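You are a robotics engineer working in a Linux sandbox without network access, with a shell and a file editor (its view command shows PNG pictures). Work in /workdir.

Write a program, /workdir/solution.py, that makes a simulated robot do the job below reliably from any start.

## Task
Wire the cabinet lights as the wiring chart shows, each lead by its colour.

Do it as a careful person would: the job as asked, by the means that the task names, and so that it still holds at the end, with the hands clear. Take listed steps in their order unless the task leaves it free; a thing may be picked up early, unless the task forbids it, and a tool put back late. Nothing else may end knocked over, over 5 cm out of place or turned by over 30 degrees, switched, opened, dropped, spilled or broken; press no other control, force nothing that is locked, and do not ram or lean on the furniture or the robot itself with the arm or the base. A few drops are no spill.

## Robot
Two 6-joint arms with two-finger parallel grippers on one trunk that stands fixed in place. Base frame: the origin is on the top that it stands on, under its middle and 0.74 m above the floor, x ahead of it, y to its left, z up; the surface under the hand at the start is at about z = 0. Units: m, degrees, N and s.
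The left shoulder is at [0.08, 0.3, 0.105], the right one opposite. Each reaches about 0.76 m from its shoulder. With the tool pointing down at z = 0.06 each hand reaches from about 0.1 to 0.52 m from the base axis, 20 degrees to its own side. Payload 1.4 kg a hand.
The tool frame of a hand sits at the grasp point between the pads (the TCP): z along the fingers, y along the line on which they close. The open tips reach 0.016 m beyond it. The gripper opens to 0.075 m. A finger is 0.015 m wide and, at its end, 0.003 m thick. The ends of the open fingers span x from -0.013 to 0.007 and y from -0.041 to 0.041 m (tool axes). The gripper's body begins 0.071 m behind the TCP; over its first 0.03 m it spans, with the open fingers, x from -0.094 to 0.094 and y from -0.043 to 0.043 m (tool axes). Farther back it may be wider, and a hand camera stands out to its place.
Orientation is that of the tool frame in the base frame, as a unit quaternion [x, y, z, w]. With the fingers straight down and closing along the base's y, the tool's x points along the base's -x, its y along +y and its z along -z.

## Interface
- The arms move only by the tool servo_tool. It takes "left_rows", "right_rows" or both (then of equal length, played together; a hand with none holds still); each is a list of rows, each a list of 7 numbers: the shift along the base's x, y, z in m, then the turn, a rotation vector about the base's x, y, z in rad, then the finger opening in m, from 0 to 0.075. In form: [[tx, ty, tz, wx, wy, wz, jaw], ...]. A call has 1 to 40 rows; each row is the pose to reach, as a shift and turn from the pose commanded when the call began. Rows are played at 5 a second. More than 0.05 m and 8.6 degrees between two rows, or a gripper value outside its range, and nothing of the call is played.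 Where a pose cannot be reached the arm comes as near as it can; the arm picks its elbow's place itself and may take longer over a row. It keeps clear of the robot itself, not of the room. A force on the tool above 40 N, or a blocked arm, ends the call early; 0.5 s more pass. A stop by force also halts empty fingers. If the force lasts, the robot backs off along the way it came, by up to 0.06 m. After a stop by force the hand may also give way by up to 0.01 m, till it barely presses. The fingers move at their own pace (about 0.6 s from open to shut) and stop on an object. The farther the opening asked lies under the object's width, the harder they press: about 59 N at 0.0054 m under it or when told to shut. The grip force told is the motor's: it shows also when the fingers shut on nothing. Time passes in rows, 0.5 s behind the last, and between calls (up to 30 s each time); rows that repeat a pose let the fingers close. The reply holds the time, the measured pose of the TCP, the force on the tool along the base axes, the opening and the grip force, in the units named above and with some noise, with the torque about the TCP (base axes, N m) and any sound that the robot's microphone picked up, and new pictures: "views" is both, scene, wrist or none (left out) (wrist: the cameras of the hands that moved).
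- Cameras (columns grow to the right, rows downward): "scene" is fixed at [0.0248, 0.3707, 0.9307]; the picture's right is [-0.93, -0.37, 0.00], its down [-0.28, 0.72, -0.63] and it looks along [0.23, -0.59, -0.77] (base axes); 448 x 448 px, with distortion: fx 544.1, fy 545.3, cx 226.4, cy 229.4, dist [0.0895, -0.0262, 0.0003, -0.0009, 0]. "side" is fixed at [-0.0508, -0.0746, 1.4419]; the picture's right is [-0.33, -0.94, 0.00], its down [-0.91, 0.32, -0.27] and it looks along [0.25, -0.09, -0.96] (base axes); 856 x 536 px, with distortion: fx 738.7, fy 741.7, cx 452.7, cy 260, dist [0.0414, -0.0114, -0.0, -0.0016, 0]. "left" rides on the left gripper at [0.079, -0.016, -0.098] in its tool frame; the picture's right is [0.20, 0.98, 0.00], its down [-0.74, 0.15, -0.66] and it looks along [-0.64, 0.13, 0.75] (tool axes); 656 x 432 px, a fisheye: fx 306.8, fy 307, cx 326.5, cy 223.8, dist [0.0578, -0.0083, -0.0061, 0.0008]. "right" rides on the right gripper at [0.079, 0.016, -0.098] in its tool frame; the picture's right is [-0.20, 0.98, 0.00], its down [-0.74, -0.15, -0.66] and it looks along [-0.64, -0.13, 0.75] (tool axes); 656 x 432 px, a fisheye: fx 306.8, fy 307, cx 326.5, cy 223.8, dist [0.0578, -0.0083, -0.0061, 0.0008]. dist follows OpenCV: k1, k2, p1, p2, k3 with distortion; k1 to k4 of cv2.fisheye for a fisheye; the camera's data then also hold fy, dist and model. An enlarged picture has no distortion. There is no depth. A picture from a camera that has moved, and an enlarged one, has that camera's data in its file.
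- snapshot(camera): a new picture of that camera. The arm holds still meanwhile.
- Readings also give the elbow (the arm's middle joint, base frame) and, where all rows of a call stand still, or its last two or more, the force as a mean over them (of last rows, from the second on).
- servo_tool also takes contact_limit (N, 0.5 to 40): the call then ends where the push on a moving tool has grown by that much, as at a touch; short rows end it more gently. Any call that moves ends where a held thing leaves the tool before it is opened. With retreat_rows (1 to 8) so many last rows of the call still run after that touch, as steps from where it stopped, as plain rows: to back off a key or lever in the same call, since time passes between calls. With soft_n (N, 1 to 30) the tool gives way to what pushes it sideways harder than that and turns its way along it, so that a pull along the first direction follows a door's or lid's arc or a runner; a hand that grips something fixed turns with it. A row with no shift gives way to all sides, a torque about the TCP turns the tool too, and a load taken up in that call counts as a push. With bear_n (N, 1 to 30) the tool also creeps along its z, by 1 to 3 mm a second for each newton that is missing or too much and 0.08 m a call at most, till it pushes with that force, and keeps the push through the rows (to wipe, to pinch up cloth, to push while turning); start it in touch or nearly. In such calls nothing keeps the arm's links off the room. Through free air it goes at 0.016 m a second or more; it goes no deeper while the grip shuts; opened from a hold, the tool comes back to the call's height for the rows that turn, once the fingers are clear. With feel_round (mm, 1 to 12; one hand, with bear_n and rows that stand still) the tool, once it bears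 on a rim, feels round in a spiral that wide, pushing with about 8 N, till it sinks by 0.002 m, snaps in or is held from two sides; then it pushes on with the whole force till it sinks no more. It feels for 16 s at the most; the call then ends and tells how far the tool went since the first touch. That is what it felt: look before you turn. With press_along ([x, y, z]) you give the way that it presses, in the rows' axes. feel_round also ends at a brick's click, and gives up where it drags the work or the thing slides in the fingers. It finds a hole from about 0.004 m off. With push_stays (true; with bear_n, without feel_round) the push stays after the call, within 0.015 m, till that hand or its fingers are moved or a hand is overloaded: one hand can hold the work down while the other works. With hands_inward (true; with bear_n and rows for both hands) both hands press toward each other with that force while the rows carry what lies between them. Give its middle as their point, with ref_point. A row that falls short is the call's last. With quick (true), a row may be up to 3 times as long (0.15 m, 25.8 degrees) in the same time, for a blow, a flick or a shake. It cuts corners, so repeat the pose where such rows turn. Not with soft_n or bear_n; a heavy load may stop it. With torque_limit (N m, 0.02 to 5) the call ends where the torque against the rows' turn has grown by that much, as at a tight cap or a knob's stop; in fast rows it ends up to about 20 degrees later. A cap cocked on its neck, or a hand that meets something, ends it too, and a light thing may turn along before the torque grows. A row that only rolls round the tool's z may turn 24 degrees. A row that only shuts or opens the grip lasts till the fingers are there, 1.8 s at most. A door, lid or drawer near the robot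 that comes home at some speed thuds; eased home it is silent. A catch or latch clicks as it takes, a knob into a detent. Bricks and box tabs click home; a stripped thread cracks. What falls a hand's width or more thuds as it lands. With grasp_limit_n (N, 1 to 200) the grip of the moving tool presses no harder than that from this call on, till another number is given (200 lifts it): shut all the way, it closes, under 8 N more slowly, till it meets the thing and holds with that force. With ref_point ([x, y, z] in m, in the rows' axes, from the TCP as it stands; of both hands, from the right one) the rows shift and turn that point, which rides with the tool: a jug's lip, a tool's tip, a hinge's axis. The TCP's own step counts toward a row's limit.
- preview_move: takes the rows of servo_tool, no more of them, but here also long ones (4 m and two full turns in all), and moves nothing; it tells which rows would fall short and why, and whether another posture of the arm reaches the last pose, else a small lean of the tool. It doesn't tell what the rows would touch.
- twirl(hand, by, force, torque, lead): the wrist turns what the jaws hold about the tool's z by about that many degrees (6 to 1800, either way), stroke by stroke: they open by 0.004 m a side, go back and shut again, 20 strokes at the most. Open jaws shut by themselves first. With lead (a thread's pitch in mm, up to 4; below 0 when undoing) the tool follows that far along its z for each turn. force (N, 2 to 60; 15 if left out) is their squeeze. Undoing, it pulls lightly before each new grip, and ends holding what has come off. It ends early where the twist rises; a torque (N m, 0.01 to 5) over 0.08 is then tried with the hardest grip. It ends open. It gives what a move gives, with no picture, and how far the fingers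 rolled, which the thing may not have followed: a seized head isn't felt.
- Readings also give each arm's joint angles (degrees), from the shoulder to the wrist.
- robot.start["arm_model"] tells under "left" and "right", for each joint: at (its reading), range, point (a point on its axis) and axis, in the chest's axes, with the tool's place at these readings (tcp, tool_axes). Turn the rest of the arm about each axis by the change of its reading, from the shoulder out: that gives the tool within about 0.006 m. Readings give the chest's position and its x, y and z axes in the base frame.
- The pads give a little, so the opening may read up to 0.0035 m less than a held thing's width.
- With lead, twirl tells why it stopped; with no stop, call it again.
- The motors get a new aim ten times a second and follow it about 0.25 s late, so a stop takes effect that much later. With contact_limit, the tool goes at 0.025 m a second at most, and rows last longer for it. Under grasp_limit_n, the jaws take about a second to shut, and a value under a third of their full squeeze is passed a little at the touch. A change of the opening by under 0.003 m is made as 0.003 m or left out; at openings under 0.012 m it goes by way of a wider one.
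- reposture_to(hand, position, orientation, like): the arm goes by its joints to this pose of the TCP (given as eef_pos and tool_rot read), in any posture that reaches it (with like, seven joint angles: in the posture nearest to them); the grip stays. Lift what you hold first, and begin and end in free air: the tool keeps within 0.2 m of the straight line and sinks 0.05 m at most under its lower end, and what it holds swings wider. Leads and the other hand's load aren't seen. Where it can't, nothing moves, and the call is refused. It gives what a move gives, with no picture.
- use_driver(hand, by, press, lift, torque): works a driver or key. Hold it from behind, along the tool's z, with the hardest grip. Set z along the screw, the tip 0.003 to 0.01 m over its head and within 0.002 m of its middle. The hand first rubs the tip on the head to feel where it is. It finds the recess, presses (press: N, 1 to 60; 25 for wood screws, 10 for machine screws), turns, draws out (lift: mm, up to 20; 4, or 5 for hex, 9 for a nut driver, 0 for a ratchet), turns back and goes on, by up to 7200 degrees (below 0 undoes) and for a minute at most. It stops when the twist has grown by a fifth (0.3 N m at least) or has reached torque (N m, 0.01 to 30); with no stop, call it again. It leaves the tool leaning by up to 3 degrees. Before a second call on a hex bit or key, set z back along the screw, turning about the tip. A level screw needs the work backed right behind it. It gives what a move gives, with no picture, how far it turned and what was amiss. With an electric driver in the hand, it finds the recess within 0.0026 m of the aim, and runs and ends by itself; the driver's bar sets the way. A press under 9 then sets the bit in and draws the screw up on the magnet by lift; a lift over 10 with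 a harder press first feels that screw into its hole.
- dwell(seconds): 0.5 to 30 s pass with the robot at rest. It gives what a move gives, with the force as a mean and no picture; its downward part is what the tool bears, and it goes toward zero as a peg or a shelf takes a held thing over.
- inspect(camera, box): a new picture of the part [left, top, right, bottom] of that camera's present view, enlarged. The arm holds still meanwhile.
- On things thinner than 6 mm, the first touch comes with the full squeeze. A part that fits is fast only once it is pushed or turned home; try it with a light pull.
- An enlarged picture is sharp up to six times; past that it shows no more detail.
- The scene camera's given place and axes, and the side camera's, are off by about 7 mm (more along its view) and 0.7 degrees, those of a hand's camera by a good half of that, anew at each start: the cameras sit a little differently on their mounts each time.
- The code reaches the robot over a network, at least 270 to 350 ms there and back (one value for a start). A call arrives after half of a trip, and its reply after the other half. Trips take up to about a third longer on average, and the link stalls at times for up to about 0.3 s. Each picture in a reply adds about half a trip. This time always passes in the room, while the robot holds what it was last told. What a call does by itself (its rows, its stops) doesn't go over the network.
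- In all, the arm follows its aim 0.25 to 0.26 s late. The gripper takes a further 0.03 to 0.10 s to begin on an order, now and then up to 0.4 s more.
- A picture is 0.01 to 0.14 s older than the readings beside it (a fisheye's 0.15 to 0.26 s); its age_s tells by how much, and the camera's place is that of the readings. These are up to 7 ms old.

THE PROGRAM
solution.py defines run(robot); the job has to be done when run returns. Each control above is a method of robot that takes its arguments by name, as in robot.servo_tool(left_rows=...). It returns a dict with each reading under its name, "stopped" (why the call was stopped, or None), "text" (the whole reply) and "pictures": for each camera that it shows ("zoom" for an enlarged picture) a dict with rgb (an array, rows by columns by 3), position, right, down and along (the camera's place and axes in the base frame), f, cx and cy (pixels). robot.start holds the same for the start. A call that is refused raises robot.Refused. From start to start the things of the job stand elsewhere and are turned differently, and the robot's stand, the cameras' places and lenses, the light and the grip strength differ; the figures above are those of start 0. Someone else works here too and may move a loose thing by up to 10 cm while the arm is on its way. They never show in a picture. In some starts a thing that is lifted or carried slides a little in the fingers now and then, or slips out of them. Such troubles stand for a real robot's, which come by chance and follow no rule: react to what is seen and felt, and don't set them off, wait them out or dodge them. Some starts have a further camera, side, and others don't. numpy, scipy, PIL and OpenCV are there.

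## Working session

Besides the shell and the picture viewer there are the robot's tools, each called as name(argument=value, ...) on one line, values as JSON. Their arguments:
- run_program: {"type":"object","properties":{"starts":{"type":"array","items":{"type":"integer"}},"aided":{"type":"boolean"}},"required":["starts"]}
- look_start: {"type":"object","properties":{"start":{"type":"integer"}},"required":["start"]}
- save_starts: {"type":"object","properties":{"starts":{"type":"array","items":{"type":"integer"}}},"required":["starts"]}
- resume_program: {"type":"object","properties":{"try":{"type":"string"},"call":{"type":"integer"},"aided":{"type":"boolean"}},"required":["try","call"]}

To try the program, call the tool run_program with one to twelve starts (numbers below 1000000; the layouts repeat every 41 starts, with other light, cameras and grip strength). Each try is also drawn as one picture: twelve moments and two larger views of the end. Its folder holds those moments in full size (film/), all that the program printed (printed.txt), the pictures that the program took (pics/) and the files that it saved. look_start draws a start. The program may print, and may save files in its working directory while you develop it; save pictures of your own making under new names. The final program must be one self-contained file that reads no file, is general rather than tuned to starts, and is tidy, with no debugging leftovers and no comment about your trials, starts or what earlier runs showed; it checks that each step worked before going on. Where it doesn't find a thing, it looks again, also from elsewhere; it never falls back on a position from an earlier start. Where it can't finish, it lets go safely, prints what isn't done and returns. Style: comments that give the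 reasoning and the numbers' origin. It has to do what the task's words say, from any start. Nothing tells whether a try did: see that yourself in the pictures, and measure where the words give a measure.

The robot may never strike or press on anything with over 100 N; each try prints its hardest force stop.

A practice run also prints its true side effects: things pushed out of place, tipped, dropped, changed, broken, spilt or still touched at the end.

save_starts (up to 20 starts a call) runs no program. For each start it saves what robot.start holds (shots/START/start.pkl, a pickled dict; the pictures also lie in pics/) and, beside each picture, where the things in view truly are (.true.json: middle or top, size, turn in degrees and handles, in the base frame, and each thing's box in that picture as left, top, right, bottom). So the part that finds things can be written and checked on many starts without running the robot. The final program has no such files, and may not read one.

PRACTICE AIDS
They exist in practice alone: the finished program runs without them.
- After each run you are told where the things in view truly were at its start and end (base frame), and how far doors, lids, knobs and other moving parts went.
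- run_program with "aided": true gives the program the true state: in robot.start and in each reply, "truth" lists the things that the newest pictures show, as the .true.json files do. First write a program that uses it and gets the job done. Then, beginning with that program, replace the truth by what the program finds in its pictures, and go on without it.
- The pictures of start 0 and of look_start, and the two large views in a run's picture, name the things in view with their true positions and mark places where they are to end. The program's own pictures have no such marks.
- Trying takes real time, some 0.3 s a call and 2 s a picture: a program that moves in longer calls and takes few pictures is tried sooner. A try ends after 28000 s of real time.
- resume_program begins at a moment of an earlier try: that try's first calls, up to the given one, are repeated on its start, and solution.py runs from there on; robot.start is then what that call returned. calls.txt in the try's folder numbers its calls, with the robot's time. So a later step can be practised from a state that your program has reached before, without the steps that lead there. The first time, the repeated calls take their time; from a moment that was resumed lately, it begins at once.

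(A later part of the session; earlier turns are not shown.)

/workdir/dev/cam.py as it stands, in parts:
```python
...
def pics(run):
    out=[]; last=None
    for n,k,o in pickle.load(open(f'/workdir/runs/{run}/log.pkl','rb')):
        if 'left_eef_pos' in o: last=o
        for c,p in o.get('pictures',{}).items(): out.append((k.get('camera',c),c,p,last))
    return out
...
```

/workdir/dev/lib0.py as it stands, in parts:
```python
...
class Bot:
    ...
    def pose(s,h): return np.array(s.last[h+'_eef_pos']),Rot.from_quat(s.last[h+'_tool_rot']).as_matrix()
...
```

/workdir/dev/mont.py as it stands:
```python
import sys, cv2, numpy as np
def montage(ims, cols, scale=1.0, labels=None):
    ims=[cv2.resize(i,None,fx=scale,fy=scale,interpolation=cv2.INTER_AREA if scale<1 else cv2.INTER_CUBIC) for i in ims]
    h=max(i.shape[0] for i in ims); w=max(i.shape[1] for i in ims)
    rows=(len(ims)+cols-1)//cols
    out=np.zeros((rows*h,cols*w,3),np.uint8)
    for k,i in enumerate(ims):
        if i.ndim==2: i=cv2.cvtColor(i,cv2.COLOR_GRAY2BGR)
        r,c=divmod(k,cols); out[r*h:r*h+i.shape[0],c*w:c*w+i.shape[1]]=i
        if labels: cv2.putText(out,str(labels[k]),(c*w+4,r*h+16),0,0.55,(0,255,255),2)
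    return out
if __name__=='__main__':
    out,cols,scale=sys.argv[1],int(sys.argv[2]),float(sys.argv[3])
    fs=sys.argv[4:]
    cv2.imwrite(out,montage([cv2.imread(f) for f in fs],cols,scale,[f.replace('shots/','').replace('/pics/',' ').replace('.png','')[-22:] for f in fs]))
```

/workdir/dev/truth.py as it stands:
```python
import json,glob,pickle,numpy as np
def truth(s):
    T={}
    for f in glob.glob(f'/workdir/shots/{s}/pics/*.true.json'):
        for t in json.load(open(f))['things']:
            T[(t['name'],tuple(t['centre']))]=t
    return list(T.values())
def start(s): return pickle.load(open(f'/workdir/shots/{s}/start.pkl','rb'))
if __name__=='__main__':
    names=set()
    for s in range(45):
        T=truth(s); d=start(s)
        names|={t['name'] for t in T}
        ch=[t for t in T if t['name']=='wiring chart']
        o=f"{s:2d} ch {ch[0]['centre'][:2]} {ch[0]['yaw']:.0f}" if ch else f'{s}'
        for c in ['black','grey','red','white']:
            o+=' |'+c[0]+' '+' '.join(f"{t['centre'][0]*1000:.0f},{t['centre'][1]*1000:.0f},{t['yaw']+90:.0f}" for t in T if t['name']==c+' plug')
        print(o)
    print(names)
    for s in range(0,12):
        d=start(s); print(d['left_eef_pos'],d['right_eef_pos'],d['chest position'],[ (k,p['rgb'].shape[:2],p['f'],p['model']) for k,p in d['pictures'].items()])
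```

View /workdir/dev/m.png

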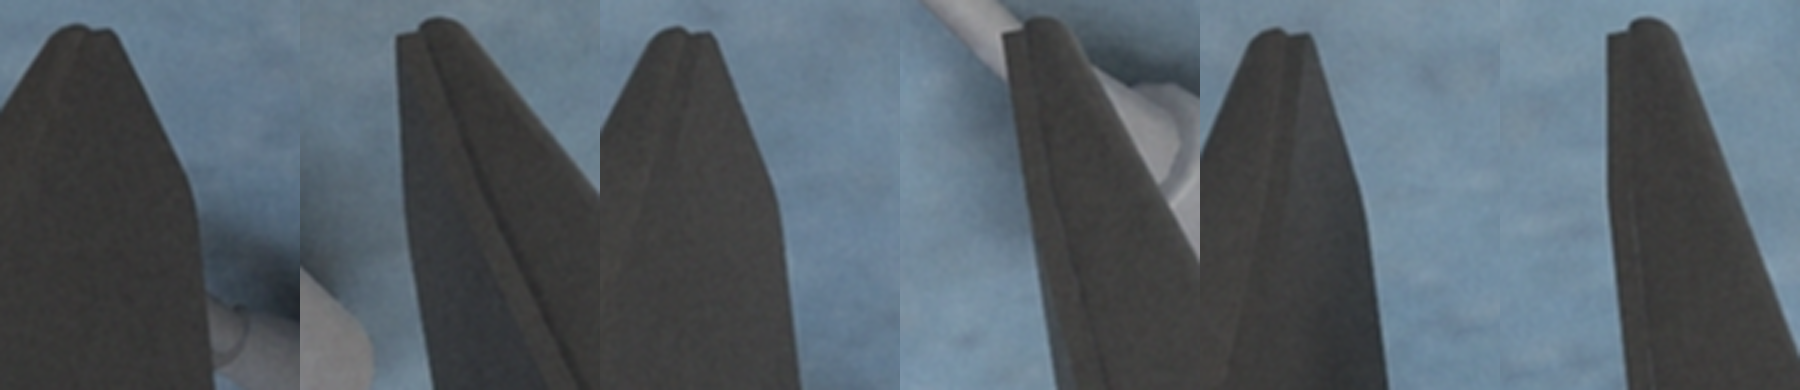

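```bash
mkdir -p /workdir/parts; cd /workdir/parts; cat > p0_head.py <<'E'
"""Wire the cabinet lights: plug each lead into the sockets that the chart gives."""
import cv2
import numpy as np
from scipy.ndimage import map_coordinates
from scipy.spatial.transform import Rotation

MM = 0.001
DEG = np.pi / 180
X, Y, Z = np.eye(3)
HANDS = ("left", "right")

E
cat > p1_geom.py <<'E'

# ---------------------------------------------------------------------------
# Poses and cameras
# ---------------------------------------------------------------------------

def rot(vector):
    return cv2.Rodrigues(np.asarray(vector, float))[0]


def rotvec(matrix):
    return Rotation.from_matrix(matrix).as_rotvec()


def unit(v):
    return v / np.maximum(np.linalg.norm(v, axis=-1, keepdims=True), 1e-12)


def dot(a, b):
    return (a * b).sum(-1)


def wrap(angle):
    return (angle + np.pi) % (2 * np.pi) - np.pi


class Pose:
    """A place t and axes R (as columns)."""

    def __init__(self, t, R):
        self.t, self.R = np.asarray(t, float), np.asarray(R, float)

    def __matmul__(self, other):
        return Pose(self.t + self.R @ other.t, self.R @ other.R)

    def __call__(self, points):
        return np.asarray(points, float) @ self.R.T + self.t

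    def inverse(self):
        return Pose(-self.R.T @ self.t, self.R.T)

    def moved(self, step, pivot=None):
        """Shifted by step[:3] and turned by step[3:] about the pivot."""
        pivot = self.t if pivot is None else pivot
        turn = rot(step[3:])
        return Pose(pivot + turn @ (self.t - pivot) + step[:3], turn @ self.R)

    def shifted(self, shift):
        return Pose(self.t + shift, self.R)

    def step_to(self, other):
        return np.r_[other.t - self.t, rotvec(other.R @ self.R.T)]


def tool_axes(heading, lean):
    """Fingers down, leaning forward by lean, with the hand's camera looking along heading."""
    return rot(Z * heading) @ rot(-Y * lean) @ np.diag([-1.0, 1.0, -1.0])


class Picture:
    """A picture with its lens. pose starts as the camera's read place in the base frame."""

    def __init__(self, data):
        self.rgb = data["rgb"]
        axes = np.array([data["right"], data["down"], data["along"]], float).T
        self.pose = Pose(data["position"], Rotation.from_matrix(axes).as_matrix())
        self.f = np.array([data["f"], data.get("fy", data["f"])], float)
        self.centre = np.array([data["cx"], data["cy"]], float)
        self.fisheye = data.get("model") == "fisheye"
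        self.dist = np.array(data["dist"], float) if self.fisheye else None
        # Logarithms make edges independent of exposure; blue against red tells the mat from all else.
        log = np.log(cv2.GaussianBlur(self.rgb.astype(np.float32), (0, 0), 0.7) + 12)
        self.light, self.blue = log.mean(2), log[..., 2] - log[..., 0]
        self.usable = np.zeros(self.rgb.shape[:2], np.uint8)
        self.usable[4:-4, 4:-4] = 1
        if self.fisheye:  # its image circle ends 1.14 f from the middle
            v, u = np.indices(self.usable.shape)
            self.usable[np.hypot(u - self.centre[0], v - self.centre[1]) > 1.11 * self.f[0]] = 0

    def _bend(self, angle):
        k, a2 = self.dist, angle * angle
        return 1 + a2 * (k[0] + a2 * (k[1] + a2 * (k[2] + a2 * k[3])))

    def project(self, points):
        p = (np.asarray(points, float) - self.pose.t) @ self.pose.R
        if self.fisheye:
            r = np.hypot(p[..., 0], p[..., 1]) + 1e-12
            angle = np.minimum(np.arctan2(r, p[..., 2]), 1.5)
            return p[..., :2] * (angle * self._bend(angle) / r)[..., None] * self.f + self.centre
        return p[..., :2] / np.maximum(p[..., 2:], 1e-3) * self.f + self.centre

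    def ray(self, pixels):
        p = (np.asarray(pixels, float) - self.centre) / self.f
        if self.fisheye:
            r = np.linalg.norm(p, axis=-1, keepdims=True) + 1e-12
            angle = r
            for _ in range(10):
                angle = r / self._bend(angle)
            p = np.concatenate([p * np.sin(angle) / r, np.cos(angle)], -1)
        else:
            p = unit(np.concatenate([p, np.ones_like(p[..., :1])], -1))
        return p @ self.pose.R.T

    def sees(self, pixels):
        return sample(self.usable, pixels, order=0) > 0

    def blank_out(self, corners, margin):
        """Marks the convex solid with these corners as unusable, and margin (rad) round it."""
        share = np.linspace(0, 1, 5)[:, None, None, None]
        dense = (corners[:, None] * share + corners[None] * (1 - share)).reshape(-1, 3)
        hull = cv2.convexHull(np.clip(self.project(dense), -4000, 4000).astype(np.int32))
        cv2.fillConvexPoly(self.usable, hull, 0)
        cv2.polylines(self.usable, [hull], True, 0, int(2 * margin * self.f[0]) + 1)


def sample(image, pixels, order=1):
    return map_coordinates(image, [pixels[..., 1], pixels[..., 0]], order=order, mode="constant")


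def normals(picture, points, along, outward):
    """Pixels of outline points, and there the unit directions along and out of the outline."""
    pixels = picture.project(points)
    tangent = unit(picture.project(points + 1e-4 * along) - pixels)
    normal = tangent[..., ::-1] * [1, -1]
    side = np.sign(dot(picture.project(points + 1e-4 * outward) - pixels, normal))
    return pixels, tangent, normal * side[..., None]


def slopes(image, pixels, tangent, normal, offsets):
    """The image's rise over 1.5 px across an outline, at these offsets from it."""
    across = np.r_[offsets[0] - 0.75 + 0.5 * np.arange(len(offsets) + 3)]
    line = pixels[:, None] + across[None, :, None] * normal[:, None]
    profile = sum(sample(image, line + k * tangent[:, None]) for k in (-1, 0, 1)) / 3
    return profile[:, 3:] - profile[:, :-3]


def peaks(response, offsets):
    """Per row, the offset and the height of the highest true peak."""
    inner = response[:, 1:-1]
    inner = np.where((inner >= response[:, :-2]) & (inner >= response[:, 2:]), inner, 0)
    row, column = np.arange(len(response)), inner.argmax(1) + 1
    before, height, after = (response[row, column + k] for k in (-1, 0, 1))
    shift = 0.25 * (before - after) / np.minimum(before - 2 * height + after, -1e-9)
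    return offsets[column] + np.clip(shift, -0.25, 0.25), inner.max(1)

E
cat > p2_calib.py <<'E'

# ---------------------------------------------------------------------------
# The arms, and where they truly are
# ---------------------------------------------------------------------------

class Chain:
    """One arm's kinematics, from robot.start["arm_model"], in the base frame."""

    JOINTS = [0, 1, 3, 4, 5, 6]  # the third of the seven listed joints is fixed

    def __init__(self, start, hand):
        model = start["arm_model"][hand]
        chest = Pose(start["chest position"], np.array(start["chest axes"]).T)
        self.rest = np.array(model["at"])[self.JOINTS] * DEG
        self.low, self.high = np.array(model["range"])[self.JOINTS].T * DEG
        self.points = chest(np.array(model["point"])[self.JOINTS])
        self.axes = unit(np.array(model["axis"])[self.JOINTS] @ chest.R.T)
        self.tool = chest @ Pose(model["tcp"], Rotation.from_matrix(np.array(model["tool_axes"]).T).as_matrix())

    def forward(self, angles):
        """The tool's pose, the joints' places, and the tool's shift and turn per joint angle."""
        link, points, axes = Pose(np.zeros(3), np.eye(3)), [], []
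        for point, axis, turn in zip(self.points, self.axes, angles - self.rest):
            points.append(link(point))
            axes.append(link.R @ axis)
            R = rot(axis * turn)
            link = link @ Pose(point - R @ point, R)
        tool, points, axes = link @ self.tool, np.array(points), np.array(axes)
        return tool, points, np.r_[np.cross(axes, tool.t - points).T, axes.T]

    def solve(self, pose, angles=None):
        """Joint angles for a pose, and whether they reach it."""
        angles = self.rest if angles is None else angles
        weight = np.array([1, 1, 1, 0.2, 0.2, 0.2])  # a radian counts as a hand's length
        for _ in range(40):
            tool, _, jacobian = self.forward(angles)
            miss, jacobian = weight * tool.step_to(pose), weight[:, None] * jacobian
            if np.linalg.norm(miss) < 0.3 * MM:
                return angles, True
            step = np.linalg.solve(jacobian.T @ jacobian + 1e-4 * np.eye(6), jacobian.T @ miss)
            angles = np.clip(angles + step * min(1, 0.4 / np.abs(step).max()), self.low, self.high)
        return angles, False

    def weight_torques(self, tool, points, jacobian):
        """Rough gravity torques; the links are taken as about a kilogram each."""
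        middles = (points[1] + points[2]) / 2, (points[2] + points[3]) / 2, (points[5] + tool.t) / 2
        torques = np.zeros(6)
        for last, middle in zip((2, 3, 6), middles):
            torques[:last] += dot(jacobian[3:, :last].T, np.cross(middle - points[:last], -11 * Z))
        return torques


class Calibration:
    """A Kalman filter that turns motor readings into true poses in the rail's frame.

    Its state is the rail's place (x, y, turn) and, for each arm, six joint offsets, six
    joint sags per N m, and the shift and turn of the camera on its mount.
    """

    SPREAD = np.r_[[2 * DEG] * 6, [0.1 * DEG] * 3, [0.8 * DEG] * 3, [3.5 * MM] * 3, [0.4 * DEG] * 3]
    # What no such model foretells, the play of the joints: the scatter of its residuals on the rail.
    PLAY = np.array([0.7 * MM] * 3 + [0.3 * DEG] * 3)

    def __init__(self, start):
        self.chains = {hand: Chain(start, hand) for hand in HANDS}
        self.part = {hand: slice(3 + 18 * i, 21 + 18 * i) for i, hand in enumerate(HANDS)}
        self.mounts = {hand: read_pose(start, hand).inverse() @ Picture(start["pictures"][hand]).pose
                       for hand in HANDS}
        self.state = np.zeros(39)
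        self.spread = np.diag(np.r_[20 * MM, 20 * MM, 3 * DEG, self.SPREAD, self.SPREAD] ** 2)

    def rail(self):
        """The rail's frame in the base frame."""
        return Pose([*self.state[:2], 0], rot(Z * self.state[2]))

    def mount(self, hand):
        """The camera in the tool's frame."""
        return self.mounts[hand].moved(self.state[self.part[hand]][12:])

    def true_pose(self, hand, read, angles):
        """The tool in the rail's frame, and how its camera moves with the filter's state."""
        chain, errors = self.chains[hand], self.state[self.part[hand]]
        ideal, points, jacobian = chain.forward(angles)
        torques = chain.weight_torques(ideal, points, jacobian)
        bent = chain.forward(angles + errors[:6] + errors[6:12] * torques)[0]
        to_rail = self.rail().inverse()
        tool = to_rail @ read.moved(ideal.step_to(bent))

        joints = np.r_[to_rail.R @ jacobian[:3], to_rail.R @ jacobian[3:]]
        lever = -tool.R @ self.mounts[hand].t
        mount = np.block([[tool.R, np.cross(tool.R.T, lever).T], [np.zeros((3, 3)), tool.R]])
        effect = np.zeros((6, 39))
        effect[:3, :2] = -to_rail.R[:, :2]
        effect[:, 2] = np.r_[-np.cross(Z, tool.t), -Z]
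        effect[:, self.part[hand]] = np.c_[joints, joints * torques, mount]
        return tool, effect

    def reading_for(self, hand, target, angles=None):
        """The reading that puts the tool truly at target, its joint angles, and whether it is in reach."""
        rail = self.rail()
        read = goal = rail @ target
        for _ in range(2):
            angles, reached = self.chains[hand].solve(read, angles)
            read = read.moved((rail @ self.true_pose(hand, read, angles)[0]).step_to(goal))
        return read, angles, reached

    def learn(self, effect, prior, found, posterior):
        """Takes in that a quantity with this prior spread turned out to be found +- posterior."""
        gain = self.spread @ effect.T @ np.linalg.inv(prior)
        self.state = self.state + gain @ found
        self.spread = self.spread - gain @ (prior - posterior) @ gain.T

    def learn_fingertips(self, hand, picture, opening):
        """Corrects the camera's place on the hand by where the two fingertips show."""
        picture.pose = self.mount(hand)
        tips = np.array([FINGER_TIP + side * Y * (opening / 2 + FINGER_END) for side in (-1, 1)])
        found = [find_fingertip(picture, tip) for tip in tips]
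        if any(pixel is None for pixel in found):
            return False
        expected = picture.project(tips)
        effect = np.zeros((4, 39))
        for k in range(6):
            picture.pose = self.mount(hand).moved(1e-4 * np.eye(6)[k])
            effect[:, self.part[hand].start + 12 + k] = (picture.project(tips) - expected).ravel() / 1e-4
        noise = (0.002 * picture.f[0]) ** 2 * np.eye(4)  # 0.3 mm at the tips
        known = effect @ self.spread @ effect.T
        miss = (np.array(found) - expected).ravel()
        if miss @ np.linalg.solve(known + noise, miss) > 30:
            return False
        self.learn(effect, known + noise, miss, np.zeros((4, 4)))
        return True


def read_pose(reply, hand):
    return Pose(reply[hand + "_eef_pos"], Rotation.from_quat(reply[hand + "_tool_rot"]).as_matrix())


# The finger, in the tool's frame, as its own camera and the other hand's show it. The near corner
# of its tip is the point that stands out in a picture; its far edge slopes away at 42 degrees.
FINGER_TIP = np.array([7, 0, 16]) * MM
FINGER_END = 2.2 * MM  # from the pad's face to the middle of the rounded end
FINGER_PARTS = [np.array(corners) * MM for corners in (
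    [(7, 0, 16), (7, 3.5, 16), (-6, 0, 16), (-6, 3.5, 16), (7, 0, 0), (7, 8.5, 0), (-20, 0, 0), (-20, 6, 0)],
    [(7, 0, 0), (7, 8.5, 0), (-20, 0, 0), (7, 0, -71), (8, 36, -47), (-68, 0, -50), (-68, 20, -55)])]
PALM = np.array([(x, y, z) for x in (16, -90) for y in (-60, 60) for z in (-62, -110)]) * MM


def find_fingertip(picture, tip):
    """The outermost pixel of the dark finger near where its tip is expected, against a lighter ground."""
    pixel = picture.project(tip)
    outward = unit(picture.project(tip + MM * Z) - pixel)
    reach = 0.09 * picture.f[0]  # 12 mm at the tips: over three times the mount's error
    v, u = np.indices(picture.light.shape)
    near = np.hypot(u - pixel[0], v - pixel[1]) < reach
    root = picture.project(tip + np.array([0, np.sign(tip[1]) * 10, -35]) * MM)
    finger = float(sample(cv2.blur(picture.light, (9, 9)), root[None])[0])
    ground = np.percentile(picture.light[near], 70)
    if ground < finger + 0.35:
        return None
    dark = (picture.light < (finger + ground) / 2) & (picture.blue < np.percentile(picture.blue[near], 70) - 0.12)
    labels = cv2.connectedComponents(cv2.morphologyEx(dark.astype(np.uint8), cv2.MORPH_OPEN, np.ones((3, 3))))[1]
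    label = sample(labels, root[None], order=0)[0]
    pixels = np.c_[u[near & (labels == label)], v[near & (labels == label)]]
    if label == 0 or len(pixels) < 20:
        return None
    height = pixels @ outward
    cap = pixels[height > height.max() - 0.002 * picture.f[0] - 0.5].mean(0)
    cap = cap + outward * (height.max() - cap @ outward)
    return cap if np.linalg.norm(cap - pixel) < 0.85 * reach else None


def blank_out_hand(picture, tool, opening, margin):
    for side in (-1, 1):
        for part in FINGER_PARTS:
            picture.blank_out(tool((part + Y * opening / 2) * [1, side, 1]), margin)
    picture.blank_out(tool(PALM), margin)

E
cat > p3_rail.py <<'E'

# ---------------------------------------------------------------------------
# The rail
# ---------------------------------------------------------------------------
# Its frame: the origin is on the table under the middle of the row of sockets, x goes into the
# sockets, y to the left, z up. The sizes (mm) come from fitting this model to hand pictures of it.

BOARD_FRONT, BOARD_BACK, BOARD_END, BOARD_TOP = 2.3, 100.4, 430, 15.2
UNIT_TOP, SOCKET_HEIGHT, SOCKET_RADIUS = 43.3, 29.5, 2.8
# left end, right end, depth, rounding, finish
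UNITS = [(410, 340.2, 70.5, 2.3, "metal"), (300, 150, 56, 3.3, "white"), (109.4, 9.6, 56, 3.3, "dark"),
         (-30.4, -229.6, 56.2, 2.3, "metal"), (-270, -399.5, 56.2, 2.3, "metal")]
DIFFUSERS = [(-38.2, -221.8), (-277.8, -391.9)]  # the bars' white strips: x from 24 to 50.2
SOCKETS = {"SPOT IN": 375, "DRIVER A": 264.5, "DRIVER B": 184.4, "DIMMER IN": 85.5, "DIMMER OUT": 33.6,
           "LONG BAR IN": -60.3, "LONG BAR LINK": -200, "SHORT BAR IN": -335}
# How lightness and blueness rise on crossing an outline outward.
CONTRASTS = {"board": (-0.5, 1.0), "metal": (1.0, -1.0), "dark": (1.0, 0.0), "bright": (-1.0, 0.0)}


def socket_place(name):
    return np.array([0, SOCKETS[name], SOCKET_HEIGHT]) * MM


class RailModel:
    """Points on the edges of the rail that can show as outlines."""

    def __init__(self):
        rows = []

        def edge(start, end, faces, kind, rounding=0.0, gap=5.0):
            start, end = np.array(start, float), np.array(end, float)
            count = max(2, round(np.linalg.norm(end - start) / gap))
            for share in (np.arange(count) + 0.5) / count:
                rows.append([*(start + share * (end - start)), *unit(end - start), *faces[0], *faces[1],
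                             rounding, *CONTRASTS[kind]])

        def circle(middle, radius, axis, count, kind):
            for angle in np.arange(count) * 2 * np.pi / count:
                out = rot(axis * angle) @ Y
                rows.append([*(middle + radius * out), *np.cross(axis, out), *out, *out, 0, *CONTRASTS[kind]])

        front, back, end, top = BOARD_FRONT, BOARD_BACK, BOARD_END, BOARD_TOP
        edge((front, end, 0), (front, -end, 0), (-X, -Z), "board", gap=7)
        edge((back, end, top), (back, -end, top), (X, Z), "board", gap=10)
        for side in (1, -1):
            edge((front, side * end, top), (back, side * end, top), (side * Y, Z), "board")
            edge((front, side * end, 0), (back, side * end, 0), (side * Y, -Z), "board")
            edge((front, side * end, 0), (front, side * end, top), (side * Y, -X), "board", gap=3)
        for left, right, depth, r, finish in UNITS:
            if finish == "white":  # too like the board to give an outline
                continue
            left, right, near, far, low, high = left - r, right + r, 0.7 + r, depth - r, 15.7 + r, UNIT_TOP - r
            edge((near, left, low), (near, right, low), (-X, -Z), finish, r)
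            edge((far, left, high), (far, right, high), (X, Z), finish, r)
            for y, out in ((left, Y), (right, -Y)):
                edge((near, y, low), (near, y, high), (out, -X), finish, r, gap=3)
                edge((far, y, low), (far, y, high), (out, X), finish, r)
                edge((near, y, high), (far, y, high), (out, Z), finish, r)
                edge((near, y, low), (far, y, low), (out, -Z), finish, r)
        for left, right in DIFFUSERS:
            for x, out in ((24, -X), (50.2, X)):
                edge((x, left, 44.6), (x, right, 44.6), (out, out), "bright")
            for y, out in ((left, Y), (right, -Y)):
                edge((24, y, 44.6), (50.2, y, 44.6), (out, out), "bright", gap=4)
        circle(np.array([44.1, SOCKETS["SPOT IN"], 44.6]), 21.1, Z, 28, "bright")  # the spot's lens
        for y in SOCKETS.values():
            circle(np.array([0, y, SOCKET_HEIGHT]), SOCKET_RADIUS, X, 12, "dark")
        rows = np.array(rows)
        self.points, self.along = rows[:, :3] * MM, rows[:, 3:6]
        self.faces, self.rounding, self.contrast = (rows[:, 6:9], rows[:, 9:12]), rows[:, 12:13] * MM, rows[:, 13:]

    def outline(self, picture):
        """The outline points that the picture should show: places, directions, outward normals, contrasts."""
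        eye = picture.pose.t
        out = unit(np.cross(self.along, self.points - eye))
        out *= np.sign(dot(out, self.faces[0] + self.faces[1]))[:, None]
        points = self.points + self.rounding * out
        shown = (dot(out, self.faces[0]) > -0.02) & (dot(out, self.faces[1]) > -0.02)
        shown &= (np.linalg.norm(points - eye, axis=1) < 0.45) & picture.sees(picture.project(points))
        for left, right, depth, _, _ in UNITS:  # hidden behind a unit, taken a little smaller for its rounding
            box = np.array([[1.8, right + 1.3, BOARD_TOP], [depth - 1.3, left - 1.3, UNIT_TOP - 1.3]]) * MM
            cuts = (box[:, None] - points) / (eye - points + 1e-12)
            enter, leave = cuts.min(0).max(1), cuts.max(0).min(1)
            shown &= ~((leave > enter) & (enter > 0.03))
        return points[shown], self.along[shown], out[shown], self.contrast[shown]


RAIL = RailModel()
EDGE_FULL = 0.15  # a rise of the logarithm over 1.5 px that counts as a clear edge


def pixel_motion(picture, points, pivot):
    """How the points' pixels move as the camera shifts and turns about the pivot: n x 2 x 6."""
    pixels = picture.project(points)
    steps = [-1e-5 * axis for axis in np.eye(3)] + [-1e-5 * np.cross(axis, points - pivot) for axis in np.eye(3)]
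    return np.stack([(picture.project(points + step) - pixels) / 1e-5 for step in steps], -1)


def rail_guesses(picture, pivot, prior, random):
    """A few camera corrections that lay the rail's outline on edges, searched over the prior's whole range."""
    points, along, out, contrast = RAIL.outline(picture)
    if len(points) < 30:
        return []
    pixels, _, normal = normals(picture, points, along, out)
    motion = pixel_motion(picture, points, pivot)
    root = np.linalg.cholesky(prior)
    reach = np.median(np.linalg.norm(motion @ root, axis=(1, 2)))
    guesses, width = np.zeros((1, 6)), 1.3
    for blur in [b for b in (7, 4.5, 3, 2) if b < reach]:
        trials = guesses[random.integers(len(guesses), size=2500)] + width * random.normal(size=(2500, 6))
        moved = (pixels + np.einsum("nij,kj->kni", motion @ root, trials)).astype(np.float32)
        rise = 0
        for channel, image in enumerate((picture.light, picture.blue)):
            smooth = cv2.GaussianBlur(image, (0, 0), blur)
            for axis in (0, 1):
                slope = cv2.Sobel(smooth, cv2.CV_32F, 1 - axis, axis, scale=blur / 8) * picture.usable
                rise = rise + cv2.remap(slope, moved, None, cv2.INTER_NEAREST) * contrast[:, channel] * normal[:, axis]
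        score = np.tanh(rise / 0.2).sum(1) - 0.5 * dot(trials, trials)
        guesses, width = trials[np.argsort(-score)[:40]], min(0.6 * width, blur / reach)
    return [root @ guess for guess in guesses[:40:10]]


def settle_on_rail(pictures, start, pivot, prior, step, reaches):
    """Refines a camera correction on the nearest edges; gives it, its spread and the outline's agreement."""
    stiffness = np.linalg.inv(prior)
    for reach in reaches:
        rows, misses, weights, expected = [], [], [], 0
        for picture in pictures:
            picture.pose = start.moved(step, pivot)
            points, along, out, contrast = RAIL.outline(picture)
            if not len(points):
                continue
            pixels, tangent, normal = normals(picture, points, along, out)
            scale = 1 if picture.fisheye else 2  # an enlarged picture's edges are wider
            offsets = np.arange(-reach * scale, reach * scale + 0.1, 0.5)
            offset, height = peaks(contrast[:, :1] * slopes(picture.light, pixels, tangent, normal, offsets)
                                   + contrast[:, 1:] * slopes(picture.blue, pixels, tangent, normal, offsets), offsets)
            rows.append(np.einsum("ni,nij->nj", normal, pixel_motion(picture, points, pivot)) / scale)
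            misses.append(offset / scale)
            weights.append(np.where(height > 0.25 * EDGE_FULL, np.minimum(height / EDGE_FULL, 1), 0))
            expected += len(points)
        if expected < 30:
            return step, prior, 0.0
        rows, misses, weights = map(np.concatenate, (rows, misses, weights))
        change, noise = np.zeros(6), max(0.3 * reach, 0.6)
        for _ in range(6):
            trust = weights / (noise ** 2 + 3 * (misses - rows @ change) ** 2)
            information = rows.T @ (rows * trust[:, None]) + stiffness
            change = np.linalg.solve(information, rows.T @ (trust * misses) - stiffness @ step)
        step = step + change
    agreement = (weights * (np.abs(misses - rows @ change) < 0.8)).sum() / expected
    return step, np.linalg.inv(information), agreement


def fit_rail(pictures, start, pivot, prior):
    """The correction of the camera's pose that the rail in its pictures asks for; the wide one is first."""
    for picture in pictures:
        picture.pose = start
    guesses = rail_guesses(pictures[0], pivot, prior, np.random.default_rng(0))
    fits = [settle_on_rail(pictures[:1], start, pivot, prior, guess, (6, 4, 3, 2))
            for guess in [np.zeros(6)] + [guess for guess in guesses if guess.any()]]
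    step = max(fits, key=lambda fit: fit[2] - 0.002 * fit[0] @ np.linalg.solve(prior, fit[0]))[0]
    return settle_on_rail(pictures, start, pivot, prior, step, (3, 2, 1.5))


def mat_blueness(picture):
    """The mat is the one large blue thing; this is its blueness under the camera's colour cast."""
    blue = picture.blue[(picture.usable > 0) & (picture.blue > 0.1)]
    return float(np.median(blue)) if len(blue) > 500 else 0.4


def search_rail(pictures):
    """The rail's rough x, y and turn in the base frame, from pictures placed in that frame, best first.

    The pictures are laid flat at the units' half height and matched, at every turn, with a pale
    board that has a dark dimmer on it and mat before it and at its ends.
    """
    cell = 5 * MM
    xs, ys = np.arange(0.0, 0.9, cell), np.arange(-0.9, 0.9, cell)
    ground = np.stack(np.broadcast_arrays(xs[:, None], ys[None], 0.03), -1)
    mat, pale, dark = np.zeros((3, len(xs), len(ys)), np.float32)
    for picture in pictures:
        pixels = picture.project(ground)
        seen = picture.sees(pixels) & (np.linalg.norm(ground - picture.pose.t, axis=-1) < 0.5)
        level = mat_blueness(picture)
        blue = sample(picture.blue, pixels) - level
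        light = sample(picture.light, pixels) - np.median(picture.light[picture.blue > level - 0.1])
        plain = seen & (blue < -0.2) & (blue > -0.8)
        mat += seen * np.where(blue > -0.2, 1, -1)
        pale += seen * np.where(plain & (light > -0.5), 1, -1)
        dark += seen * np.where(plain & (light < -0.5), 1, -0.3)
    found = []
    offsets = np.stack(np.broadcast_arrays(np.arange(-95, 96)[:, None], np.arange(-95, 96)[None], 0), -1) * cell
    for turn in np.arange(-60, 61, 3) * DEG:
        x, y = np.moveaxis(offsets @ rot(Z * turn) / MM, -1, 0)[:2]
        dimmer = (x > 0) & (x < 60) & (y > UNITS[2][1]) & (y < UNITS[2][0])
        board = (x > 0) & (x < BOARD_BACK) & (np.abs(y) < BOARD_END)
        around = (x > -50) & (x < BOARD_BACK) & (np.abs(y) < BOARD_END + 40) & ~board
        score = sum(cv2.filter2D(layer, -1, weight.astype(np.float32), borderType=cv2.BORDER_CONSTANT)
                    for layer, weight in ((mat, around), (pale, 0.5 * (board & ~dimmer)), (dark, 2.0 * dimmer)))
        i, j = np.unravel_index(score.argmax(), score.shape)
        found.append((score[i, j], xs[i], ys[j], turn))
    return [np.array(place[1:]) for place in sorted(found, reverse=True)]

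E
cd /workdir; cat parts/p0*.py parts/p1*.py parts/p2*.py parts/p3*.py > dev/S.py; cat > dev/t5.py <<'E'
from S import *
from truth import *
import time
D=[]
for s in range(60):
    d=start(s); C=Calibration(d); ps=[]; o=f'{s:2d}'
    for h in HANDS:
        p=Picture(d['pictures'][h]); ok=C.learn_fingertips(h,p,0.075); e=C.state[C.part[h]][12:15]*1000
        if ok: D.append(e)
        o+=f' {int(ok)} {e.round(1)}'
        tool=read_pose(d,h); p.pose=tool@C.mount(h); blank_out_hand(p,tool,0.075,0.015 if ok else 0.04); ps.append(p)
    t=time.time(); g=search_rail(ps)[0]; C.state[:3]=g; o+=f' coarse {g[:2].round(3)} {g[2]/DEG:.0f} {time.time()-t:.1f}s'
    for h,p in list(zip(HANDS,ps))[::-1]:
        tool,eff=C.true_pose(h,read_pose(d,h),np.array(d[h+'_joint angles'])[Chain.JOINTS]*DEG)
        prior=eff@C.spread@eff.T+np.diag(C.PLAY**2); t=time.time()
        st,post,ag=fit_rail([p],tool@C.mount(h),tool.t,prior)
        o+=f' | {ag:.2f} chi {st@np.linalg.solve(prior,st):.0f}'
        if ag>0.45: C.learn(eff,prior,st,post)
    o+=f' -> {C.state[:2].round(3)} {C.state[2]/DEG:.1f} {time.time()-t:.1f}s'
    if s<14 or s%8==0: print(o)
print(len(D),np.mean(D,0),np.std(D,0))
E
python3 dev/t5.py
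```

```text
 0 1 [-0.3  6.4 -1.5] 0 [0. 0. 0.] coarse [ 0.42  -0.275] 3 0.7s | 0.91 chi 2 | 0.84 chi 3 -> [ 0.437 -0.282] 1.1 0.1s
 1 0 [0. 0. 0.] 0 [0. 0. 0.] coarse [0.42  0.025] 0 0.8s | 0.95 chi 2 | 0.81 chi 3 -> [0.447 0.018] -0.2 0.3s
 2 0 [0. 0. 0.] 0 [0. 0. 0.] coarse [0.43 0.03] 0 0.7s | 0.97 chi 4 | 0.81 chi 2 -> [0.429 0.011] -0.6 0.2s
 3 0 [0. 0. 0.] 0 [0. 0. 0.] coarse [0.43  0.025] 0 0.8s | 0.89 chi 2 | 0.83 chi 4 -> [0.432 0.014] 0.8 0.3s
 4 0 [0. 0. 0.] 0 [0. 0. 0.] coarse [0.415 0.015] 0 0.8s | 0.95 chi 1 | 0.78 chi 3 -> [0.433 0.024] 0.0 0.3s
 5 0 [0. 0. 0.] 0 [0. 0. 0.] coarse [0.415 0.025] 3 1.0s | 0.96 chi 3 | 0.84 chi 11 -> [0.444 0.02 ] -2.4 0.3s
 6 0 [0. 0. 0.] 0 [0. 0. 0.] coarse [0.42 0.03] 0 0.9s | 0.94 chi 3 | 0.87 chi 1 -> [0.441 0.025] -0.1 0.3s
 7 0 [0. 0. 0.] 0 [0. 0. 0.] coarse [ 0.38 -0.25] 0 0.7s | 0.83 chi 5 | 0.77 chi 2 -> [ 0.38  -0.273] -0.2 0.2s
 8 0 [0. 0. 0.] 0 [0. 0. 0.] coarse [ 0.415 -0.265] 0 0.8s | 0.90 chi 3 | 0.80 chi 1 -> [ 0.443 -0.274] -0.3 0.2s
 9 0 [0. 0. 0.] 0 [0. 0. 0.] coarse [0.4   0.025] 48 0.8s | 0.84 chi 2 | 0.66 chi 5 -> [0.406 0.009] 46.5 0.2s
10 0 [0. 0. 0.] 0 [0. 0. 0.] coarse [0.43  0.035] 0 0.8s | 0.96 chi 6 | 0.82 chi 2 -> [0.43 0.02] -0.7 0.2s
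11 0 [0. 0. 0.] 0 [0. 0. 0.] coarse [0.44 0.02] 3 0.7s | 0.93 chi 4 | 0.82 chi 1 -> [0.426 0.021] -0.1 0.3s
12 0 [0. 0. 0.] 0 [0. 0. 0.] coarse [0.435 0.005] 3 0.9s | 0.93 chi 2 | 0.80 chi 3 -> [0.444 0.017] -0.4 0.3s
13 0 [0. 0. 0.] 0 [0. 0. 0.] coarse [0.43  0.025] 3 1.0s | 0.95 chi 2 | 0.83 chi 2 -> [0.436 0.019] -0.8 0.4s
16 0 [0. 0. 0.] 0 [0. 0. 0.] coarse [0.425 0.01 ] 0 1.0s | 0.95 chi 1 | 0.83 chi 5 -> [0.429 0.021] -0.3 0.3s
24 0 [0. 0. 0.] 0 [0. 0. 0.] coarse [ 0.43 -0.24] 3 0.8s | 0.88 chi 2 | 0.84 chi 3 -> [ 0.428 -0.236] -1.0 0.2s
32 0 [0. 0. 0.] 0 [0. 0. 0.] coarse [ 0.43 -0.26] 0 0.7s | 0.89 chi 3 | 0.75 chi 3 -> [ 0.431 -0.281] -1.2 0.2s
40 0 [0. 0. 0.] 0 [0. 0. 0.] coarse [ 0.38 -0.22] 0 0.7s | 0.86 chi 1 | 0.80 chi 2 -> [ 0.39  -0.231] -0.4 0.2s
48 0 [0. 0. 0.] 0 [0. 0. 0.] coarse [ 0.385 -0.25 ] -3 0.7s | 0.82 chi 4 | 0.82 chi 2 -> [ 0.377 -0.276] -0.5 0.2s
56 0 [0. 0. 0.] 0 [0. 0. 0.] coarse [ 0.415 -0.265] 0 0.7s | 0.89 chi 5 | 0.79 chi 2 -> [ 0.445 -0.273] 1.4 0.1s
4 [-1.57987604  2.63153401  0.16357657] [0.95326233 2.24651671 3.02152456]
```

```bash
cd /workdir; cat > dev/t6.py <<'E'
from S import *
from truth import *
from cam import pics
def dbg(p,C,h,w):
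    p.pose=C.mount(h)
    for side in(-1,1):
        tip=FINGER_TIP+side*Y*(w/2+FINGER_END); px=p.project(tip); root=p.project(tip+np.array([0,side*10,-35])*MM)
        v,u=np.indices(p.light.shape); near=np.hypot(u-px[0],v-px[1])<0.09*p.f[0]
        f=find_fingertip(p,tip)
        print(h,side,px.round(),root.round(),f,sample(p.light,root[None]).round(2),np.percentile(p.light[near],70).round(2),sample(p.blue,root[None]).round(2),np.percentile(p.blue[near],70).round(2))
for s in(0,7):
    d=start(s); C=Calibration(d)
    for h in HANDS: dbg(Picture(d['pictures'][h]),C,h,0.075)
C=Calibration(start(0))
for n,c,p,o in pics('006_start0')[:3]:
    dbg(Picture(p),C,'right',o['right_grip_width']); print(C.learn_fingertips('right',Picture(p),o['right_grip_width']),C.state[33:36]*1000,C.state[36:]/DEG)
E
python3 dev/t6.py
```

```text
left -1 [242. 164.] [193. 211.] [226.81484991 158.91754738] [4.34] 4.96 [-0.05] 0.2
left 1 [414. 194.] [455. 251.] [399.62142562 189.76733891] [4.19] 4.96 [-0.39] 0.2
right -1 [240. 197.] [199. 254.] [233.37361934 194.76991872] [4.34] 5.11 [-0.] 0.14
right 1 [413. 167.] [462. 214.] None [5.41] 4.4 [-0.08] 0.02
left -1 [241. 165.] [192. 212.] None [4.76] 5.09 [0.21] 0.3
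left 1 [413. 195.] [454. 252.] [411.22059923 191.9179084 ] [4.46] 5.09 [0.] 0.29
right -1 [238. 195.] [197. 253.] None [5.17] 5.51 [-0.05] 0.04
right 1 [412. 165.] [461. 213.] None [4.41] 4.4 [0.08] 0.07
right -1 [ 74. 353.] [-68. 540.] None [0.] 4.92 [0.] 0.29
right 1 [628. 256.] [797. 409.] None [0.] 4.94 [0.] 0.23
False [0. 0. 0.] [0. 0. 0.]
right -1 [189. 333.] [ 69. 519.] [166.71829429 320.82348902] [4.33] 4.98 [-0.01] 0.28
right 1 [499. 279.] [629. 434.] None [5.05] 5.01 [0.23] 0.26
False [0. 0. 0.] [0. 0. 0.]
right -1 [284. 317.] [183. 502.] None [4.29] 5.02 [-0.01] 0.27
right 1 [398. 296.] [499. 454.] None [5.01] 5.02 [0.25] 0.27
False [0. 0. 0.] [0. 0. 0.]
```

```bash
cd /workdir; python3 - <<'E'
s=open('parts/p2_calib.py').read()
a=s.index("    root = picture.project(tip + np.array");b=s.index("    height = pixels @ outward")
s=s[:a]+"""    finger, ground = np.percentile(picture.light[near], [4, 70])
    if ground < finger + 0.35:
        return None
    dark = (near & (picture.light < (finger + ground) / 2)
            & (picture.blue < np.percentile(picture.blue[near], 70) - 0.1))
    count, labels, stats, _ = cv2.connectedComponentsWithStats(dark.astype(np.uint8))
    if count < 2:
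        return None
    pixels = np.argwhere(labels == 1 + stats[1:, cv2.CC_STAT_AREA].argmax())[:, ::-1]
"""+s[b:]
open('parts/p2_calib.py','w').write(s)
E
cat parts/p0*.py parts/p1*.py parts/p2*.py parts/p3*.py > dev/S.py; cat > dev/t6.py <<'E'
from S import *
from truth import *
from cam import pics
P=pics('006_start0')
for n,c,p,o in P[:3]:
    C=Calibration(start(0)); print(C.learn_fingertips('right',Picture(p),o['right_grip_width']),C.state[33:36]*1000,C.state[36:]/DEG)
D=[]
for s in range(60):
    d=start(s); C=Calibration(d)
    for h in HANDS:
        if C.learn_fingertips(h,Picture(d['pictures'][h]),0.075): D.append(C.state[C.part[h]][12:15]*1000)
print(len(D),np.median(D,0),np.std(D,0))
C=Calibration(start(0)); C.learn_fingertips('right',Picture(P[0][2]),0.075)
ims=[]
for d,w in((start(0)['pictures']['right'],0.075),(P[3][2],0.012)):
    p=Picture(d); p.pose=C.mount('right'); blank_out_hand(p,Pose(np.zeros(3),np.eye(3)),w,0.0)
    im=p.rgb[...,::-1].copy(); cv2.drawContours(im,cv2.findContours(p.usable,cv2.RETR_LIST,cv2.CHAIN_APPROX_NONE)[0],-1,(0,0,255)); ims.append(im[130:])
yy,zz=np.meshgrid(np.arange(-60,60,.25),np.arange(20,-80,-.25)); m=p.project(np.stack([0*yy+7,yy,zz],-1)*MM).astype(np.float32)
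o=cv2.remap(p.rgb[...,::-1].copy(),m,None,cv2.INTER_CUBIC)
for k in range(0,480,40): cv2.line(o,(k,0),(k,400),(0,150,150)); cv2.putText(o,str(k//4-60),(k,12),0,.4,(0,255,255))
for k in range(0,400,40): cv2.line(o,(0,k),(480,k),(0,150,150)); cv2.putText(o,str(20-k//4),(0,k),0,.4,(0,255,255))
from mont import montage
cv2.imwrite('dev/m.png',montage(ims+[o],3))
E
python3 dev/t6.py
```

```text
True [ 1.12572328  4.38087115 -5.67450647] [-0.09739852 -0.06440404 -0.03901329]
True [ 1.19824445  4.44079425 -6.22868143] [-0.1689669  -0.07166347  0.09166162]
True [ 1.3649321   4.48249567 -6.34710557] [-0.06401882 -0.06930758 -0.06637085]
29 [ 2.79932603  0.26441519 -1.11096166] [3.03026114 2.90152116 3.67139817]
```

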